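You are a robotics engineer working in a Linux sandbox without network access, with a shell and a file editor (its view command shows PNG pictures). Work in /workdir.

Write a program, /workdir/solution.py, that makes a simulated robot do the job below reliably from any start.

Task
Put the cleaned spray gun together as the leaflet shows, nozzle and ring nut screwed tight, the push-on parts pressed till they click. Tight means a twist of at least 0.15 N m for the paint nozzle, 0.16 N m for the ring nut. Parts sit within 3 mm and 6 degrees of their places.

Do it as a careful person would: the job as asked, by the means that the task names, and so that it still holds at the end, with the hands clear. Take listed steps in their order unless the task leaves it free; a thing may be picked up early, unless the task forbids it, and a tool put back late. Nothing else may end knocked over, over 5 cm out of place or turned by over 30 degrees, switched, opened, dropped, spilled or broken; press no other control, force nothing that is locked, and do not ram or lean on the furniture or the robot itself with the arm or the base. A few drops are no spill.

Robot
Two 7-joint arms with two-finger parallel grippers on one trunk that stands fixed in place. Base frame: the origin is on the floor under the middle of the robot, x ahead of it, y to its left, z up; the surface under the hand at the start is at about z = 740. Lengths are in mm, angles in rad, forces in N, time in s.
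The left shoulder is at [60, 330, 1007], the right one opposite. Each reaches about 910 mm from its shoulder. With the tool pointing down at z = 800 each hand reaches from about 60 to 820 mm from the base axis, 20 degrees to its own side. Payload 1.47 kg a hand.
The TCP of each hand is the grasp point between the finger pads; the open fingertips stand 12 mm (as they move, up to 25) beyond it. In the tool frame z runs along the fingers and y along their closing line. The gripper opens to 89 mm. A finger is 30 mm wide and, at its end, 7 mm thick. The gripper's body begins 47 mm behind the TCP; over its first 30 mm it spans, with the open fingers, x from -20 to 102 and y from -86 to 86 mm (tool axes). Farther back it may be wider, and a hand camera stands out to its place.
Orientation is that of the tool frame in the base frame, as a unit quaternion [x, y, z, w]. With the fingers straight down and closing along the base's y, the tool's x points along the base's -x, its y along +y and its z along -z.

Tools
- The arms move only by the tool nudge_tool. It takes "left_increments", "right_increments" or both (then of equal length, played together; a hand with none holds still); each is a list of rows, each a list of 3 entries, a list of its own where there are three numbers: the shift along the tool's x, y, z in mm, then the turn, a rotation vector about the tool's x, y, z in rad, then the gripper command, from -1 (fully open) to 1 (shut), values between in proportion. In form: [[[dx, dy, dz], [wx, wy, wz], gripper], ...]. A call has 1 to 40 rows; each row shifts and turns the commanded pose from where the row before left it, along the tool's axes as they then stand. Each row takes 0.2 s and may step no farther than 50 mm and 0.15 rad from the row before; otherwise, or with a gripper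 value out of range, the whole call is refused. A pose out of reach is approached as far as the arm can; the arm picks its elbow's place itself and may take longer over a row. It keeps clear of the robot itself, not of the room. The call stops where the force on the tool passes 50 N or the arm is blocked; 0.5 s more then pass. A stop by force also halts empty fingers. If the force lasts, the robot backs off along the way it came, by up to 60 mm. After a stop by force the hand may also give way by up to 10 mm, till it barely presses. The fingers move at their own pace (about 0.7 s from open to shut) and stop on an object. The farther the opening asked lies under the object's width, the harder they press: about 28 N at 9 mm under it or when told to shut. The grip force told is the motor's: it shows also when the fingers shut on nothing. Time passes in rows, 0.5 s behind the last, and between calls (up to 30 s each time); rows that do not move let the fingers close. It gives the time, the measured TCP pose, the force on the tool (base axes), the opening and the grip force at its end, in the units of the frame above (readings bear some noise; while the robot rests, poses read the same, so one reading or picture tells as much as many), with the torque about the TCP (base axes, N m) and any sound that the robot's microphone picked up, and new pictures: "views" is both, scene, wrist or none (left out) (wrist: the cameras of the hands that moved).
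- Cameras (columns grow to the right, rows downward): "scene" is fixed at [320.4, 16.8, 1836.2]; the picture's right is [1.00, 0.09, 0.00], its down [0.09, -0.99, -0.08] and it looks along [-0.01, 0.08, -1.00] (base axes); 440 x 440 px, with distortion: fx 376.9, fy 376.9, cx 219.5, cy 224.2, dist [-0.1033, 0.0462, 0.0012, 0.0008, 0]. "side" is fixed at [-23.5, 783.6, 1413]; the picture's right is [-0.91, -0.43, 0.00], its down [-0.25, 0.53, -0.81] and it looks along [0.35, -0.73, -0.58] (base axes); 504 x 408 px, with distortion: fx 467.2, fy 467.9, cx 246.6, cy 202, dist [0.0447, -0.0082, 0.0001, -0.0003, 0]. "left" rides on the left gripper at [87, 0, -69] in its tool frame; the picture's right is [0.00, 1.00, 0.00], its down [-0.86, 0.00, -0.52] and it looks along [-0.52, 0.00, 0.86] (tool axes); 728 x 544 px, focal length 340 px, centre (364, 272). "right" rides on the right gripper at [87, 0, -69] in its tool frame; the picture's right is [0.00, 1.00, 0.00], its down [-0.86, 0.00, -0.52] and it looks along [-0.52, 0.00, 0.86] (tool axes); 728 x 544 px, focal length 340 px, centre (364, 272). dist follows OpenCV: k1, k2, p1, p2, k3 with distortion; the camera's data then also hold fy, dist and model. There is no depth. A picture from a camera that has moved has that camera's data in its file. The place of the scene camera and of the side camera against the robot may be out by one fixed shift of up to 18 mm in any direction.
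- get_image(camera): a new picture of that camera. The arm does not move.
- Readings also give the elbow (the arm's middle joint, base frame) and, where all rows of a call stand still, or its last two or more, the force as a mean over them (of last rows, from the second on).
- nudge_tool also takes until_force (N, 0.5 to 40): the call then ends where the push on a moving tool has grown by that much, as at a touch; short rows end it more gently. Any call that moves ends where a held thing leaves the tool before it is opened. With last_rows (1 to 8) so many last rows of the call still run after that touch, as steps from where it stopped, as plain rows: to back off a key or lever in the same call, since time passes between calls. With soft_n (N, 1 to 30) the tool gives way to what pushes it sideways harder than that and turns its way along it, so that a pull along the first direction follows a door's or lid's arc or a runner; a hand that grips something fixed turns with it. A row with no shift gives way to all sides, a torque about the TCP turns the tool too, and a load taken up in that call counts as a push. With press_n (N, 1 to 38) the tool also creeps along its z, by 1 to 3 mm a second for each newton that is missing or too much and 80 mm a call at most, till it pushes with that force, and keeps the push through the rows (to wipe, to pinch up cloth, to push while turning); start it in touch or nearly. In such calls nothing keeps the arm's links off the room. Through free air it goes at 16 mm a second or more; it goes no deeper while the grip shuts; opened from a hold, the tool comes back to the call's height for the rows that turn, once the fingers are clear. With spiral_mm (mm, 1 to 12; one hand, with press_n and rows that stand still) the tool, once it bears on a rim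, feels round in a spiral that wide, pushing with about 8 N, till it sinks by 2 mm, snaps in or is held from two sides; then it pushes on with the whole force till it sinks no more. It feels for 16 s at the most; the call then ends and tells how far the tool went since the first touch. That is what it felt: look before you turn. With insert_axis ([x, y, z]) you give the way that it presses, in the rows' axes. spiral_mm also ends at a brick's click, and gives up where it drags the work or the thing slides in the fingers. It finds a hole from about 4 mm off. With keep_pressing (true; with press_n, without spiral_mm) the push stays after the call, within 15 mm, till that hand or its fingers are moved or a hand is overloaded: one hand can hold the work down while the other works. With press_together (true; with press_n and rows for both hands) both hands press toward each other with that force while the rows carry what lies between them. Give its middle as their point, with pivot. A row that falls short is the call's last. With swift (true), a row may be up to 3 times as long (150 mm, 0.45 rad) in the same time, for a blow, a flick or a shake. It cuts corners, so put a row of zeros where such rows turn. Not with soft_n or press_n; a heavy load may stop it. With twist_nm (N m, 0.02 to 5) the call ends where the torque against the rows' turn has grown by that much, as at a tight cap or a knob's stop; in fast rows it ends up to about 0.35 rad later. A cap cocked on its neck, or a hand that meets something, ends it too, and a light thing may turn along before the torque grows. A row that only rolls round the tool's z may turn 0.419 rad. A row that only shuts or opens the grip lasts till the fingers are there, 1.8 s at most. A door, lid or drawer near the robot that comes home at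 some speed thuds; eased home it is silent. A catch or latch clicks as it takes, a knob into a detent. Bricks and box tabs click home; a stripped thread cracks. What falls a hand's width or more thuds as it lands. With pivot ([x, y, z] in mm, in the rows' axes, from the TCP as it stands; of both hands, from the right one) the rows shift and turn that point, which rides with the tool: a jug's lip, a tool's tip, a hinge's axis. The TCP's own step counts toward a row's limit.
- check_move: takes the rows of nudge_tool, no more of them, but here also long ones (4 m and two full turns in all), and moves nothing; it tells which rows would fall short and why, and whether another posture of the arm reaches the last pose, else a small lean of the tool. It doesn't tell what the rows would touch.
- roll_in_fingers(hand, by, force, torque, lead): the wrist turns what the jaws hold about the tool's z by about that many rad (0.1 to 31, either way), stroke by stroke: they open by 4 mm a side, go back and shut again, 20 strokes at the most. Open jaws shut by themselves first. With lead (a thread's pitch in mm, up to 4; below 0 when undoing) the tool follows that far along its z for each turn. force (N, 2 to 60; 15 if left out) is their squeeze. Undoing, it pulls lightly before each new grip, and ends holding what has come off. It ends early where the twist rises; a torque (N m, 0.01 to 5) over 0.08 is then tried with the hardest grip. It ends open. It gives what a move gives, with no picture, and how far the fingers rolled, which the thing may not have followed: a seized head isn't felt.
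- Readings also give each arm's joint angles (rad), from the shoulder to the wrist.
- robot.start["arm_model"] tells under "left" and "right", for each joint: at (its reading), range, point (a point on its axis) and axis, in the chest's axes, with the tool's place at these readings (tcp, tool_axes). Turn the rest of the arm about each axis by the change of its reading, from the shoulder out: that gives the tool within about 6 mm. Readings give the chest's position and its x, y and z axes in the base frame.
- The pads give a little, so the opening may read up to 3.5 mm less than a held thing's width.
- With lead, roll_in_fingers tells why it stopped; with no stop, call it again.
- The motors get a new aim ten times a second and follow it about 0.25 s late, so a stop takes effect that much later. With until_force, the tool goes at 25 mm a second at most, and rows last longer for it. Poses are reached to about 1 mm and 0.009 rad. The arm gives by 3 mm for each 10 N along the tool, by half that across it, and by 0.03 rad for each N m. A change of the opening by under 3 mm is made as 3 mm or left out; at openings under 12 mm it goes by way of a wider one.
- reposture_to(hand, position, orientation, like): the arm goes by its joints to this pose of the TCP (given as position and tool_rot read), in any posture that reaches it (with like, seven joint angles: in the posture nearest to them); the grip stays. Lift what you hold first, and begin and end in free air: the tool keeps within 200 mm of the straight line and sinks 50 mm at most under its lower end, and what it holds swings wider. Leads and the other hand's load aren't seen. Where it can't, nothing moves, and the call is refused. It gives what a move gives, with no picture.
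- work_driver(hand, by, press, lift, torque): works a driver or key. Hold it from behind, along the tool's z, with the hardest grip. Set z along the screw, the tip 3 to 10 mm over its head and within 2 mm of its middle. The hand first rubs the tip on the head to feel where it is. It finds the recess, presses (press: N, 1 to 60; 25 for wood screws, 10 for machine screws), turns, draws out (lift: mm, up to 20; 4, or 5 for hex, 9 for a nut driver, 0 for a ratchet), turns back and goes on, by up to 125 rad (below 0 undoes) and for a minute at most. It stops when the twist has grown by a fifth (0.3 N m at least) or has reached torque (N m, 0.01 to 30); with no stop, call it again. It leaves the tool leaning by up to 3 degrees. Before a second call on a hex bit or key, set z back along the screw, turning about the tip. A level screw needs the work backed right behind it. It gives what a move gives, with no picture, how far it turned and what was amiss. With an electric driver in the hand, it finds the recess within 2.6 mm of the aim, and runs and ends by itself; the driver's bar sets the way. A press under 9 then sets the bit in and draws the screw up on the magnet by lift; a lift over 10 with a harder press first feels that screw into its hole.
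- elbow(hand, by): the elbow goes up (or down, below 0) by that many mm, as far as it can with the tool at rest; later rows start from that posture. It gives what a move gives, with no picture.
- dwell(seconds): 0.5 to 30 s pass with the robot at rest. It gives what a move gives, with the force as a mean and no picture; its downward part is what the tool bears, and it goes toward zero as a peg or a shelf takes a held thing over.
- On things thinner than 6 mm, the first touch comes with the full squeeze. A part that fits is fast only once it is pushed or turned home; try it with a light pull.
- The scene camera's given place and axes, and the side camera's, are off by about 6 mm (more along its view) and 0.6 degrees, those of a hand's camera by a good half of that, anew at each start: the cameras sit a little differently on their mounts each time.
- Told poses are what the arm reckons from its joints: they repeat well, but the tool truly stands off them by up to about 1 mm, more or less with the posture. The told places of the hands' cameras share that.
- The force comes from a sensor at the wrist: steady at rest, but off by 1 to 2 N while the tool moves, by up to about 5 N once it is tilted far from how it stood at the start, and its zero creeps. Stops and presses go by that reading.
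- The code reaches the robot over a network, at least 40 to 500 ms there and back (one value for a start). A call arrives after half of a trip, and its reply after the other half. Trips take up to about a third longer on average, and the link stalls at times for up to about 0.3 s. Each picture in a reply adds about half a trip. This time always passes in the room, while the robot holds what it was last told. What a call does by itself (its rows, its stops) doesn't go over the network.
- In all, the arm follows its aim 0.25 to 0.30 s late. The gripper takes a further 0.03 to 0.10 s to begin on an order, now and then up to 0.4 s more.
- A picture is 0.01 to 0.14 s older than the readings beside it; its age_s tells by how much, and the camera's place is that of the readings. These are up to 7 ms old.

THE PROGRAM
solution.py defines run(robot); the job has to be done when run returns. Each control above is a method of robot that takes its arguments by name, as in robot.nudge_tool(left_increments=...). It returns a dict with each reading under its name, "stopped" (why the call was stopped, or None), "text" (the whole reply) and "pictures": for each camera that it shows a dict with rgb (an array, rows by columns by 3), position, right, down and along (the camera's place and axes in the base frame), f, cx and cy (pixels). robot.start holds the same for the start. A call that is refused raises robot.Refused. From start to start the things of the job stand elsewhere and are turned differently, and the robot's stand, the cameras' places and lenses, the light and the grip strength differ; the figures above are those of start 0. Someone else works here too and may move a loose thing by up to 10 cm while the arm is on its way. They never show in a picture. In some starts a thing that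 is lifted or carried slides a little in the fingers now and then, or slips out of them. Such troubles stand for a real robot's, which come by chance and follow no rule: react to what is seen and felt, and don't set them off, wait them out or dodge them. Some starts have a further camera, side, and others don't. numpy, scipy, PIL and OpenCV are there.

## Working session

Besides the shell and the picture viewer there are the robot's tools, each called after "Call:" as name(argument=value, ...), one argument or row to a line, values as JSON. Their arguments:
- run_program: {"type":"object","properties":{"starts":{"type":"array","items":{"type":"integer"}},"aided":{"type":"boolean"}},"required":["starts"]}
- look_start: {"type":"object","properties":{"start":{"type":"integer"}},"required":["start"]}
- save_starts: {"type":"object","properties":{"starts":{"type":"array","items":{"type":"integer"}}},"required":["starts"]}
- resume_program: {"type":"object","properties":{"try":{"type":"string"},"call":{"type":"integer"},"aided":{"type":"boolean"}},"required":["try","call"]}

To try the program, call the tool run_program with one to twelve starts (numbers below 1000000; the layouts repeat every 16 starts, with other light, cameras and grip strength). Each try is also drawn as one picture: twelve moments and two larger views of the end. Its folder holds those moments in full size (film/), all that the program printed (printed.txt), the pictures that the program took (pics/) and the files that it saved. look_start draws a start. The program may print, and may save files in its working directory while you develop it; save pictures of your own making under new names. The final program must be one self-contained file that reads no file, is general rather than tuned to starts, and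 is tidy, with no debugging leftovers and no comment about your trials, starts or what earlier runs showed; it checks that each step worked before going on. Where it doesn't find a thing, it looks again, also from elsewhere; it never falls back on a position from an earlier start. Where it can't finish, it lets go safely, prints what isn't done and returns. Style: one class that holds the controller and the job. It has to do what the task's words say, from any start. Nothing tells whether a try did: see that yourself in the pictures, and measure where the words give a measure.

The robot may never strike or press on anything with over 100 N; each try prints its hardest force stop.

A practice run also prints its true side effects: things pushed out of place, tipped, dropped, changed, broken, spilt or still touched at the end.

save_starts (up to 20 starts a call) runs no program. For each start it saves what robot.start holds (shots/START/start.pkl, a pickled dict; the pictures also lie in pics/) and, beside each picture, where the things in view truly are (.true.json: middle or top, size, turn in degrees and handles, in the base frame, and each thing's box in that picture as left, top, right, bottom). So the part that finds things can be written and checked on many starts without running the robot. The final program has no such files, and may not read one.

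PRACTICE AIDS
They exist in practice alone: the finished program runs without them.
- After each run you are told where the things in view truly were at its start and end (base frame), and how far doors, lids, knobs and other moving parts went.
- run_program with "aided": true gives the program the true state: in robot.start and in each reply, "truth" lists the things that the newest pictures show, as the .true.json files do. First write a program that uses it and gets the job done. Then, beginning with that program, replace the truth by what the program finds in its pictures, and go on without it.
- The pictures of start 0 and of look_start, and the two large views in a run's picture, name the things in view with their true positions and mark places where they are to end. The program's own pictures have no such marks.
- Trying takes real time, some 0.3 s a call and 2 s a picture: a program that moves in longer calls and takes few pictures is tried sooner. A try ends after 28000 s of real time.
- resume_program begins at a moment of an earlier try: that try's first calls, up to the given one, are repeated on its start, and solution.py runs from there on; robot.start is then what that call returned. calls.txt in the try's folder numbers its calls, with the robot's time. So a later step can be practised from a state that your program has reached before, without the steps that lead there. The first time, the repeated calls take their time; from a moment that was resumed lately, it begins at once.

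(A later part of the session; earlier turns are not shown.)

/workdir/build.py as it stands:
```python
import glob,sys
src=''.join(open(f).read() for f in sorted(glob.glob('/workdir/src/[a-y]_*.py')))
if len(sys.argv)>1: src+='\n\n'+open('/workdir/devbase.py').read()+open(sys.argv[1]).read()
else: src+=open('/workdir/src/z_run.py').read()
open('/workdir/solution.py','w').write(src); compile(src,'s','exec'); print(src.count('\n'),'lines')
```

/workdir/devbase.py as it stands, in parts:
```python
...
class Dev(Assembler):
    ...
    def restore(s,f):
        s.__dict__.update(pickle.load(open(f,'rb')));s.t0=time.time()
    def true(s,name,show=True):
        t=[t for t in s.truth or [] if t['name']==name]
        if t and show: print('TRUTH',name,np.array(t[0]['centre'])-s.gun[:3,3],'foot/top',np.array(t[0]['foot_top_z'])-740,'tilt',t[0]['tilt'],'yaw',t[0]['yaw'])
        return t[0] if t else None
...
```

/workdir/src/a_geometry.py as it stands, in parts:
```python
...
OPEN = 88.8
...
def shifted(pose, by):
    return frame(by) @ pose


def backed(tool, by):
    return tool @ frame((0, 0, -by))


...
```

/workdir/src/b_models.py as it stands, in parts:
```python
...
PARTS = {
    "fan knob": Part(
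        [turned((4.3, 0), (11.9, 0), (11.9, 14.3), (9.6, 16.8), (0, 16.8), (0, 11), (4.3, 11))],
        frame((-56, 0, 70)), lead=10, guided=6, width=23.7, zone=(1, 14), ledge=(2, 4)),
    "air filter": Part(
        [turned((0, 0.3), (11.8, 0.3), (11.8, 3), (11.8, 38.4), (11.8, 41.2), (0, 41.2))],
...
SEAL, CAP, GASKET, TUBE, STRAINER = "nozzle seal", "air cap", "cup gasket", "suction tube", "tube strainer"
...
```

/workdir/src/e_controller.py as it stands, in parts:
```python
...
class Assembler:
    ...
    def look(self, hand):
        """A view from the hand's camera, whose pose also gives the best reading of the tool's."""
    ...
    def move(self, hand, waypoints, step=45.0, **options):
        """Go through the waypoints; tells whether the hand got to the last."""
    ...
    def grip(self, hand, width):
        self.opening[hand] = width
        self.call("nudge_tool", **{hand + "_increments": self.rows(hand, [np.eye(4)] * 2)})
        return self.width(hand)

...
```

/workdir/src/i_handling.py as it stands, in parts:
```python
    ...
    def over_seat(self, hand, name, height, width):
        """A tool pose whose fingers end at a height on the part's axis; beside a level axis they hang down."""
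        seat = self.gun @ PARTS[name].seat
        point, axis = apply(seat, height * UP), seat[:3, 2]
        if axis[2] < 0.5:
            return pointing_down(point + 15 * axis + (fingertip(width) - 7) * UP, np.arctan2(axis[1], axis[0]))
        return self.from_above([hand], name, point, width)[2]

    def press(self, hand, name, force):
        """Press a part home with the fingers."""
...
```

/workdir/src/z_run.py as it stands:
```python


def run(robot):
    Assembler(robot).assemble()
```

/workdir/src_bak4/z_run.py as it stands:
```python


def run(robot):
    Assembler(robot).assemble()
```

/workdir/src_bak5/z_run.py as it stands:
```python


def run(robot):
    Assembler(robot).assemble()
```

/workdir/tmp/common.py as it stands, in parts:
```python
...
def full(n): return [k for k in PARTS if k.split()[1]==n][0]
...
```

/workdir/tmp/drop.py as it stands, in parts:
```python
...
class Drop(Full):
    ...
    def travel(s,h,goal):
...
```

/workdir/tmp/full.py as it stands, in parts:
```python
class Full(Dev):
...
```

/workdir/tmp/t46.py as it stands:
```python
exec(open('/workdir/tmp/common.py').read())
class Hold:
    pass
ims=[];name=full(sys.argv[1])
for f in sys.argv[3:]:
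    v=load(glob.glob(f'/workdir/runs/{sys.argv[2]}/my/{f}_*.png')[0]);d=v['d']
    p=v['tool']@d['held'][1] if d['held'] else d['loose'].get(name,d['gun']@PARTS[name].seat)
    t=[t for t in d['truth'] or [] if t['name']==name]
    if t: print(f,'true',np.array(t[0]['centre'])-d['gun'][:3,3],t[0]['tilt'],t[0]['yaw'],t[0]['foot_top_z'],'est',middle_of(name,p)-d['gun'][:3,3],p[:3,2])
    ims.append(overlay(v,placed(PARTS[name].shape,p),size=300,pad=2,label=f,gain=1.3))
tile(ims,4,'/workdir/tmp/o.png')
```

Call:
resume_program(
  try="048_start55",
  call=493,
  aided=true,
)

```text
start 55: the program ran to its end; ended at 1570 s after 390 calls; force stops 0; side effects: none; picture: runs/050_start55/film.png
truly, at the start (base frame, mm): valve spring middle [313.0, -39.0, 758.0], turned 94.0 degrees; valve stem middle [353.0, 118.0, 766.0], turned 123.0 degrees; nozzle seal middle [325.0, 390.0, 757.0], turned -90.0 degrees; air baffle middle [561.0, 419.0, 752.0], turned 58.0 degrees; air cap middle [530.0, 344.0, 767.0], turned -26.0 degrees; air filter middle [633.0, 424.0, 761.0], turned 70.0 degrees; paint nozzle middle [383.0, 179.0, 754.0], turned 69.0 degrees; ring nut middle [550.0, 219.0, 760.0], turned 51.0 degrees; filter cover middle [381.0, 284.0, 756.0], turned -179.0 degrees; fan knob middle [405.0, 34.0, 748.0], turned 120.0 degrees; cup gasket middle [523.0, -167.0, 775.0], turned -180.0 degrees; suction tube middle [414.0, -160.0, 763.0], turned 0.0 degrees; tube strainer middle [331.0, -164.0, 764.0], turned 180.0 degrees
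truly, at the end (base frame, mm): valve spring middle [475.0, 110.0, 863.0], turned 125.0 degrees; valve stem middle [476.0, 110.0, 882.0], turned 152.0 degrees; nozzle seal middle [475.0, 110.0, 867.0], turned -137.0 degrees; air baffle middle [475.0, 110.0, 871.0], turned 13.0 degrees; air cap middle [475.0, 110.0, 898.0], turned -90.0 degrees; air filter middle [474.0, 170.0, 811.0], turned 11.0 degrees; paint nozzle middle [475.0, 110.0, 890.0], turned 41.0 degrees; ring nut middle [475.0, 110.0, 872.0], turned 25.0 degrees; filter cover middle [475.0, 170.0, 827.0], turned 136.0 degrees; fan knob middle [419.0, 110.0, 819.0], turned 135.0 degrees; cup gasket middle [475.0, 36.0, 839.0], turned 0.0 degrees; suction tube middle [414.0, -160.0, 763.0], turned 0.0 degrees; tube strainer middle [331.0, -164.0, 764.0], turned 180.0 degrees; bubble level middle [330.0, 610.0, 759.0], turned -90.0 degrees; paint sieve middle [410.0, 610.0, 762.0], turned -90.0 degrees; flow cup middle [510.0, 610.0, 781.0], turned -90.0 degrees
FAILED: ['cup gasket: there is no way to take it'] t=1570
```

```bash
cd /workdir; ./f 050 55 150 | grep -v 'candidate.* 0\.[0-4]' | head -70
```

```text
===== cup gasket t=1039 real=0
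  plan cup gasket right direct True lean 0 az 0 held [ 0.    2.5  49.58] [ 0. -1.  0.] 1.7s
  CMP located cup gasket err [ 0.9  -2.39  0.61] tilt est 92.0 true 90.0
  CMP gripped w=5.2 s0=0.54 cup gasket err [ 1.18 -2.75  0.63] tilt est 91.9 true 90.0
  DROPPED at [  17.57 -163.17  154.02]
TRUTH cup gasket [  19.03 -174.01   28.4 ] foot/top [-5. 63.] tilt 90 yaw -76.0
SETBACK cup gasket (drop)
  SEARCH ['cup gasket']
  plan cup gasket right direct True lean 0 az 104 held [ 0.    2.5  49.58] [ 0. -1.  0.] 1.0s
  CMP located cup gasket err [ 0.61 -0.6   0.92] tilt est 89.5 true 90.0
  CMP gripped w=4.8 s0=0.48 cup gasket err [0.55 0.05 1.91] tilt est 89.9 true 90.0
SETBACK cup gasket it isn't in the fingers
   >> nudge_tool stopped in row 1 (right hand): the held thing left the tool; the commanded pose is now the measured one
  TRUE seat miss [-1.09 -3.71 -1.6 ] tilt 90 yaw 1.0
  seat cup gasket score 0.61 height 4.8 tilt 0.4 [ 0.04 -0.27] yaw -0.0
   pushed 0.4 [-10.7 -32.9  10.8] False
   >> nudge_tool stopped in row 4 (right hand): the held thing left the tool; the commanded pose is now the measured one
   pushed 0.5 [-11.5 -35.2  12.9] False
   >> nudge_tool stopped in row 4 (right hand): the held thing left the tool; the commanded pose is now the measured one
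  TRUE seat miss [-1.09  1.29 -1.6 ] tilt 90 yaw 0.0
  seat cup gasket score 0.67 height 0.3 tilt 0.4 [ 0.28 -0.24] yaw -0.0
SETBACK cup gasket it doesn't click
  plan: none 0.2s
SETBACK cup gasket there is no way to take it
  TRUE seat miss [-1.09  1.29 -1.6 ] tilt 90 yaw 0.0
  seat cup gasket score 0.67 height 0.3 tilt 0.4 [ 0.24 -0.28] yaw 0.0
   pushed 0.8 [-11.1 -33.3  12.3] False
   >> nudge_tool stopped in row 4 (right hand): the held thing left the tool; the commanded pose is now the measured one
   pushed 0.5 [-11.3 -33.9  12.8] False
   >> nudge_tool stopped in row 4 (right hand): the held thing left the tool; the commanded pose is now the measured one
  TRUE seat miss [-1.09  1.29 -1.6 ] tilt 90 yaw 0.0
  seat cup gasket score 0.67 height 0.5 tilt 0.4 [ 0.34 -0.23] yaw 0.0
SETBACK cup gasket it doesn't click
  plan: none 0.2s
SETBACK cup gasket there is no way to take it
  TRUE seat miss [-1.09  1.29 -1.6 ] tilt 90 yaw 0.0
  seat cup gasket score 0.67 height 0.5 tilt 0.3 [ 0.32 -0.23] yaw 0.0
   pushed 0.3 [ -9.6 -33.1  12.1] False
   >> nudge_tool stopped in row 4 (right hand): the held thing left the tool; the commanded pose is now the measured one
   pushed 0.6 [-11.2 -35.2  11.7] False
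  TRUE seat miss [-1.09  1.29 -1.6 ] tilt 90 yaw 0.0
  seat cup gasket score 0.67 height 0.4 tilt 0.6 [ 0.2  -0.35] yaw 0.0
SETBACK cup gasket it doesn't click
  plan: none 0.2s
SETBACK cup gasket there is no way to take it
  TRUE seat miss [-1.09  1.29 -1.6 ] tilt 90 yaw 0.0
  seat cup gasket score 0.67 height 0.4 tilt 0.4 [ 0.23 -0.33] yaw -0.0
   pushed 0.5 [-12.9 -35.9  11.9] False
   >> nudge_tool stopped in row 4 (right hand): the held thing left the tool; the commanded pose is now the measured one
   pushed 0.7 [-10.5 -34.6  11.2] False
   >> nudge_tool stopped in row 4 (right hand): the held thing left the tool; the commanded pose is now the measured one
  TRUE seat miss [-1.09  1.29 -1.6 ] tilt 90 yaw 0.0
  seat cup gasket score 0.66 height 0.5 tilt 0.5 [ 0.43 -0.29] yaw -0.0
SETBACK cup gasket it doesn't click
  plan: none 0.3s
SETBACK cup gasket there is no way to take it
  TRUE seat miss [-1.09  1.29 -1.6 ] tilt 90 yaw 0.0
  seat cup gasket score 0.67 height 0.5 tilt 0.4 [ 0.45 -0.29] yaw -0.0
   pushed 0.5 [-13.1 -35.4  11.7] False
   >> nudge_tool stopped in row 4 (right hand): the held thing left the tool; the commanded pose is now the measured one
   pushed 0.8 [-10.8 -35.   12.3] False
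  TRUE seat miss [-1.09  1.29 -1.6 ] tilt 90 yaw 0.0
  seat cup gasket score 0.66 height 0.6 tilt 0.5 [ 0.29 -0.33] yaw 0.0
SETBACK cup gasket it doesn't click
  plan: none 0.2s
SETBACK cup gasket there is no way to take it
  TRUE seat miss [-1.09  1.29 -1.6 ] tilt 90 yaw 0.0
  seat cup gasket score 0.68 height 0.5 tilt 0.4 [ 0.3  -0.41] yaw -0.0
   pushed 0.2 [-10.6 -33.9  10.8] False
   pushed 0.5 [-10.5 -35.6  12.4] False
```

```bash
cd /workdir; sed -n '/gripped w=4.8/,/pushed 0.5/p' runs/050_start55/log.txt | sed -e 's/stopped in row \([0-9]*\) ([a-z]* hand): the force on the tool changed by as much as was asked; the commanded pose now lies on the row.s line, as far along as the tool got/STOP\1/' | cut -c1-170 | head -60; grep -c "heard" runs/050_start55/log.txt
```

```text
  CMP gripped w=4.8 s0=0.48 cup gasket err [0.55 0.05 1.91] tilt est 89.9 true 90.0
move right True [496.5  -66.49 886.51] [-0.43  0.59  0.2 ] [ 0.   0.3 -0.3]   
look right my/173_pick_gasket bias [ 1.12 -1.14 -0.6 ]
   track stayed 0.51 score 0.49
  CMP held w=4.8 s0=0.48 cup gasket err [0.98 0.06 1.91] tilt est 89.5 true 90.0
move right True [477.98   6.76 890.2 ] [-0.06 -0.    0.1 ] [ 0.  -0.1 -0.1]   
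look right my/174_line_up_gasket bias [ 1.55 -1.29 -0.53]
   track stayed 0.61 score 0.62
  CMP held w=4.8 s0=0.48 cup gasket err [-0.4  -1.3   1.78] tilt est 90.2 true 89.0
move right True [477.59  18.66 890.36] [ 0.76 -0.15 -0.09] [-0.1  0.  -0.3]   
look right my/175_line_up_gasket bias [ 0.85 -1.23 -0.33]
   track stayed 0.59 score 0.60
  CMP held w=4.8 s0=0.48 cup gasket err [-0.11 -1.32  1.87] tilt est 90.2 true 89.0
move right True [477.38  18.63 890.47] [-0.03 -0.06 -0.  ] [-0.2  0.   0.1]   
move right True [477.37  29.22 890.49] [-0.93  0.74  0.78] [-0.2  0.1  0.8] {'until_force': 7}  
look right my/176_insert_gasket bias [ 1.44 -1.26 -0.63]
SETBACK cup gasket it isn't in the fingers
look right my/177_regroup_gasket bias [ 1.45 -1.27 -0.63]
   >> nudge_tool stopped in row 1 (right hand): the held thing left the tool; the commanded pose is now the measured one
move right True [476.99  29.89 920.97] [ 0.36 -0.06 -0.1 ] [-0.2  0.1 -0.2]   
move right True [476.12  17.41 900.61] [ 0.53 -0.08 -0.54] [-0.3 -0.1  0.2]   
grip right 88.8 88.8 0.0 [-0.4  0.1  0.1]
look right my/178_check_seat_gasket bias [ 1.06 -1.05 -0.3 ]
  TRUE seat miss [-1.09 -3.71 -1.6 ] tilt 90 yaw 1.0
  seat cup gasket score 0.61 height 4.8 tilt 0.4 [ 0.04 -0.27] yaw -0.0
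grip right 46 46.0 0.0 [-0.1 -0.1  0.3]
move right True [476.14   2.21 856.77] [-0.49 -0.57  0.44] [-0.1 -0.3  0.4]   
look right my/179_press_gasket bias [ 1.46 -0.67 -0.36]
   >> nudge_tool STOP19
move right False [476.12  19.41 856.77] [ 0.45 -1.78 -0.43] [ 0.  -0.5  0.2] {'until_force': 2.5} STOP19 [0.22, 0.41, 0.529, 1.897, -0.258, 0.899, 2.443]
   pushed 0.4 [-10.7 -32.9  10.8] False
   >> nudge_tool stopped in row 4 (right hand): the held thing left the tool; the commanded pose is now the measured one
move right True [476.56  17.53 856.34] [ 0.3  0.  -0.1] [-0.6 -1.1  0.1]   
move right True [476.57  11.53 856.34] [0.69 0.2  0.  ] [-0.3  0.   0.1]   
move right True [476.57  11.41 901.34] [-0.21 -0.77 -0.5 ] [ 0.2  0.1 -0.5]   
grip right 46 46.0 0.1 [-0.2  0.   0. ]
grip right 46 46.0 0.1 [-0.1  0.  -0.1]
move right True [476.14   2.21 856.77] [-0.08 -0.08  0.27] [0.1 0.2 0.1]   
look right my/180_press_gasket bias [ 1.36 -1.08 -0.63]
   >> nudge_tool STOP19
move right False [476.12  19.41 856.77] [ 0.54 -2.1  -0.6 ] [-0.3 -0.8 -0.1] {'until_force': 2.5} STOP19 [0.25, 0.408, 0.499, 1.894, -0.251, 0.902, 2.44]
   pushed 0.5 [-11.5 -35.2  12.9] False
0
```

```bash
cd /workdir; S='s/stopped in row \([0-9]*\) ([a-z]* hand): the force on the tool changed by as much as was asked; the commanded pose now lies on the row.s line, as far along as the tool got/STOP\1/'; sed -n '/===== cup/,/===== suction/p' runs/048_start55/log.txt | sed -e "$S" | cut -c1-170 | tail -32; cd tmp; python3 t46.py gasket 050_start55 175 176 178 181
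```

```text
   track stayed 0.48 score 0.44
  CMP held w=5.2 s0=0.46 cup gasket err [2.11 0.13 1.35] tilt est 90.2 true 88.0
move right True [475.99  18.53 890.57] [ 0.07 -0.1   0.05] [-0.2 -0.1  0.2]   
look right my/165_line_up_gasket bias [ 0.47 -0.82 -0.3 ]
   track stayed 0.50 score 0.50
  CMP held w=5.2 s0=0.46 cup gasket err [1.83 0.39 1.14] tilt est 90.2 true 88.0
move right True [476.07  18.56 890.52] [-0.6  -0.28 -0.22] [-0.3  0.   0.1]   
move right True [476.06  29.23 890.54] [ 0.12 -1.15  0.36] [-0.3 -3.3  1.1] {'until_force': 7}  
look right my/166_insert_gasket bias [ 0.88 -1.13 -0.21]
   track stayed 0.42 score 0.39
  CMP held w=4.8 s0=0.46 cup gasket err [ 1.74 -0.23  0.72] tilt est 89.8 true 88.0
   inserted to 7.1 of 9.2 [-0.3 -3.3  1.1]
grip right 11.8 12.0 0.1 [ 0.9 -2.1 -0.3]
move right True [476.68  27.91 935.99] [-1.2   1.66  0.  ] [-0.4  0.   0.1]   
look right my/167_check_seat_gasket bias [ 1.27 -1.39 -0.3 ]
  TRUE seat miss [-1.09 -6.71 -1.6 ] tilt 90 yaw -180.0
  seat cup gasket score 0.65 height 7.2 tilt 1.1 [0.09 0.  ] yaw 0.0
grip right 46 46.0 0.0 [-0.4 -0.1  0.2]
move right True [476.14   2.21 856.77] [ 0.63 -0.3  -0.37] [-0.2 -0.1  0.3]   
look right my/168_press_gasket bias [ 1.07 -0.9  -0.01]
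   >> nudge_tool STOP17
move right False [476.12  19.41 856.77] [ 0.16 -3.42  0.32] [-0.2 -0.4  0.3] {'until_force': 2.5} STOP17 [0.291, 0.394, 0.445, 1.899, -0.211, 0.895, 2.412]
   >> nudge_tool heard: snap
   pushed 1.6 [ -5.7 -17.5   7. ] True
move right True [476.27  17.1  857.09] [0.3 0.3 0. ] [ 0.  -0.9 -0.2]   
move right True [476.28  11.1  857.09] [0.49 0.   0.2 ] [ 0.1 -0.1 -0.1]   
move right True [476.41  11.1  902.09] [-1.24 -0.1  -0.8 ] [0.  0.2 0. ]   
grip right 46 46.0 0.1 [-0.2  0.1  0. ]
look right my/169_check_seat_gasket bias [ 1.5  -0.85  0.03]
  TRUE seat miss [-1.09  1.29 -0.6 ] tilt 90 yaw -180.0
  seat cup gasket score 0.66 height 0.2 tilt 0.1 [0.01 0.05] yaw -0.0
===== suction tube t=1102 real=812
175 true [  0.03 -89.01  98.4 ] 89 3.0 [805.0, 874.0] est [ -0.08 -90.34 100.27] [ 0. -1. -0.]
176 true [  0.03 -98.01 113.4 ] 157 -75.0 [838.0, 870.0] est [ -0.68 -78.98 100.76] [ 0. -1. -0.]
178 true [ -0.97 -78.01  98.4 ] 90 1.0 [806.0, 873.0] est [  0.12 -74.3  100.  ] [ 0. -1.  0.]
181 true [ -0.97 -73.01  98.4 ] 90 0.0 [807.0, 872.0] est [  0.12 -74.3  100.  ] [ 0. -1.  0.]
```

View /workdir/tmp/o.png

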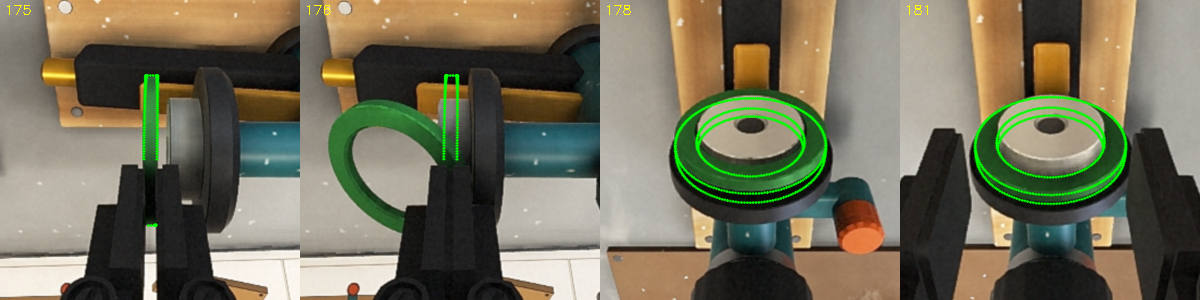

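```bash
cd /workdir; grep -n -e get_image runs/050_start55/calls.txt | sed -n '14,22p' | cut -c1-100; tail -3 runs/050_start55/calls.txt | cut -c1-200; head -3 runs/050_start55/calls.txt | cut -c1-200; cat > tmp/x1.py <<'E'
exec(open('/workdir/tmp/full.py').read().split('def run(')[0])
def run(robot):
    j=Full(robot); j.restore('/workdir/runs/048_start55/my/ck_gasket.ck'); j.reading=dict(robot.start); h=j.hand='right'; name=GASKET; j.clicked=False
    j.loose.pop(name); j.look(h); j.opening[h]=OPEN
    axis=(j.gun@PARTS[name].seat)[:3,2]
    for back in (4,7,10):
        tool=j.over_seat(h,name,1.3,58); j.grip(h,68); j.travel(h,backed(tool,40)); j.move(h,[tool],4,until_force=3); j.grip(h,55); j.look(h); j.true(name)
        j.move(h,[shifted(j.aim[h],back*axis)],1.5,until_force=20); j.look(h); j.true(name); j.grip(h,68); j.move(h,[backed(j.aim[h],45)],15); j.look(h); j.true(name)
        j.press(h,name,32); j.look(h); j.true(name)
        if j.clicked: break
    sys.stdout=j.out
E
python3 build.py tmp/x1.py
```

```text
35:35 74.5 s get_image
37:37 78.4 s get_image
39:39 80.8 s get_image
41:41 88.2 s get_image
43:43 92.1 s get_image
45:45 94.7 s get_image
47:47 99.7 s get_image
49:49 103.2 s get_image
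51:51 107.0 s get_image
881 1563.7 s get_image
882 1566.2 s nudge_tool
883 1570.1 s reposture_to
1 1.0 s nudge_tool
2 4.6 s reposture_to
3 5.7 s nudge_tool
2048 lines
```

```bash
cd /workdir; ls; wc -l src/*; ls runs | tail -20; cat cfg; cat build.py
```

```text
__pycache__
base.py
build.py
cfg
dev0.py
devbase.py
f
g
lg
lib.py
pics
runs
shots
solution.py
src
src_bak1
src_bak2
src_bak3
src_bak4
src_bak5
start0
tmp
   291 src/a_geometry.py
   194 src/b_models.py
   275 src/c_vision.py
    91 src/d_grasps.py
   159 src/e_controller.py
    36 src/f_bench.py
   216 src/g_finding.py
   197 src/h_planning.py
   429 src/i_handling.py
   101 src/j_job.py
     4 src/z_run.py
  1993 total
045_start45
046_start41
046_start42
046_start46
046_start47
046_start48
046_start49
047_start50
047_start51
047_start52
048_start53
048_start54
048_start55
048_start56
048_start57
048_start58
048_start59
048_start60
049_start51
050_start55
#!/bin/bash
# cfg 'RESUME' SEED 'DROPS'
cd /workdir; sed -i '/^RESUME=/,$d' tmp/drop.py; echo "RESUME=$1;SEED=$2
DROPS=${3:-[n.split()[1] for n in PARTS]}" >> tmp/drop.py; python3 build.py tmp/drop.py
import glob,sys
src=''.join(open(f).read() for f in sorted(glob.glob('/workdir/src/[a-y]_*.py')))
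if len(sys.argv)>1: src+='\n\n'+open('/workdir/devbase.py').read()+open(sys.argv[1]).read()
else: src+=open('/workdir/src/z_run.py').read()
open('/workdir/solution.py','w').write(src); compile(src,'s','exec'); print(src.count('\n'),'lines')
```

```bash
cd /workdir; cat tmp/x1.py; sed -n 1,200p runs/050_start55/calls.txt | cut -c1-170 | tail -120
```

```text
exec(open('/workdir/tmp/full.py').read().split('def run(')[0])
def run(robot):
    j=Full(robot); j.restore('/workdir/runs/048_start55/my/ck_gasket.ck'); j.reading=dict(robot.start); h=j.hand='right'; name=GASKET; j.clicked=False
    j.loose.pop(name); j.look(h); j.opening[h]=OPEN
    axis=(j.gun@PARTS[name].seat)[:3,2]
    for back in (4,7,10):
        tool=j.over_seat(h,name,1.3,58); j.grip(h,68); j.travel(h,backed(tool,40)); j.move(h,[tool],4,until_force=3); j.grip(h,55); j.look(h); j.true(name)
        j.move(h,[shifted(j.aim[h],back*axis)],1.5,until_force=20); j.look(h); j.true(name); j.grip(h,68); j.move(h,[backed(j.aim[h],45)],15); j.look(h); j.true(name)
        j.press(h,name,32); j.look(h); j.true(name)
        if j.clicked: break
    sys.stdout=j.out
81 192.6 s nudge_tool
82 192.9 s get_image
83 193.6 s check_move
84 195.9 s nudge_tool
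85 196.3 s get_image
86 197.9 s nudge_tool
87 198.3 s get_image
88 199.8 s nudge_tool
89 204.3 s nudge_tool
90 204.6 s get_image
91 206.3 s nudge_tool
92 207.8 s nudge_tool
93 208.1 s get_image
94 209.9 s nudge_tool
95 214.9 s nudge_tool
96 215.2 s get_image
97 218.9 s nudge_tool
98 219.9 s nudge_tool
99 221.1 s nudge_tool
100 222.2 s nudge_tool
101 223.3 s nudge_tool
102 224.4 s nudge_tool
103 225.4 s nudge_tool
104 226.5 s nudge_tool
105 227.9 s nudge_tool
106 229.2 s nudge_tool
107 230.8 s nudge_tool
108 232.3 s nudge_tool
109 232.7 s get_image
110 234.5 s dwell
111 235.2 s check_move
112 238.7 s nudge_tool
113 240.2 s nudge_tool
114 240.5 s get_image
115 242.3 s nudge_tool
116 245.2 s nudge_tool
117 245.5 s get_image
118 247.3 s nudge_tool
119 247.6 s get_image
120 250.6 s nudge_tool
121 252.6 s nudge_tool
122 254.3 s nudge_tool
123 254.6 s get_image
124 257.1 s nudge_tool
125 257.5 s get_image
126 258.2 s check_move
127 261.3 s nudge_tool
128 261.7 s get_image
129 263.2 s nudge_tool
130 263.6 s get_image
131 265.1 s nudge_tool
132 265.5 s get_image
133 267.0 s nudge_tool
134 267.3 s get_image
135 268.8 s nudge_tool
136 269.2 s get_image
137 270.6 s nudge_tool
138 278.6 s nudge_tool
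139 278.9 s get_image
140 281.4 s nudge_tool
141 282.9 s nudge_tool
142 283.2 s get_image
143 285.2 s dwell
144 285.7 s check_move
145 289.0 s nudge_tool
146 290.6 s nudge_tool
147 290.9 s get_image
148 292.8 s nudge_tool
149 295.4 s nudge_tool
150 295.8 s get_image
151 297.4 s nudge_tool
152 297.7 s get_image
153 300.7 s nudge_tool
154 302.2 s nudge_tool
155 303.8 s nudge_tool
156 304.2 s get_image
157 306.6 s nudge_tool
158 307.0 s get_image
159 307.7 s check_move
160 310.4 s nudge_tool
161 310.8 s get_image
162 312.4 s nudge_tool
163 312.7 s get_image
164 314.3 s nudge_tool
165 319.8 s nudge_tool
166 320.1 s get_image
167 321.8 s nudge_tool
168 323.3 s nudge_tool
169 323.6 s get_image
170 325.7 s nudge_tool
171 328.4 s nudge_tool
172 328.8 s get_image
173 332.1 s nudge_tool
174 333.2 s nudge_tool
175 334.3 s nudge_tool
176 335.4 s nudge_tool
177 336.5 s nudge_tool
178 337.6 s nudge_tool
179 338.7 s nudge_tool
180 339.7 s nudge_tool
181 340.8 s nudge_tool
182 342.2 s nudge_tool
183 343.5 s nudge_tool
184 345.0 s nudge_tool
185 346.5 s nudge_tool
186 346.8 s get_image
187 348.7 s dwell
188 349.4 s check_move
189 352.7 s nudge_tool
190 354.2 s nudge_tool
191 354.6 s get_image
192 356.4 s nudge_tool
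193 359.5 s nudge_tool
194 359.8 s get_image
195 361.6 s nudge_tool
196 361.9 s get_image
197 364.7 s nudge_tool
198 366.2 s nudge_tool
199 367.3 s nudge_tool
200 367.6 s get_image
```

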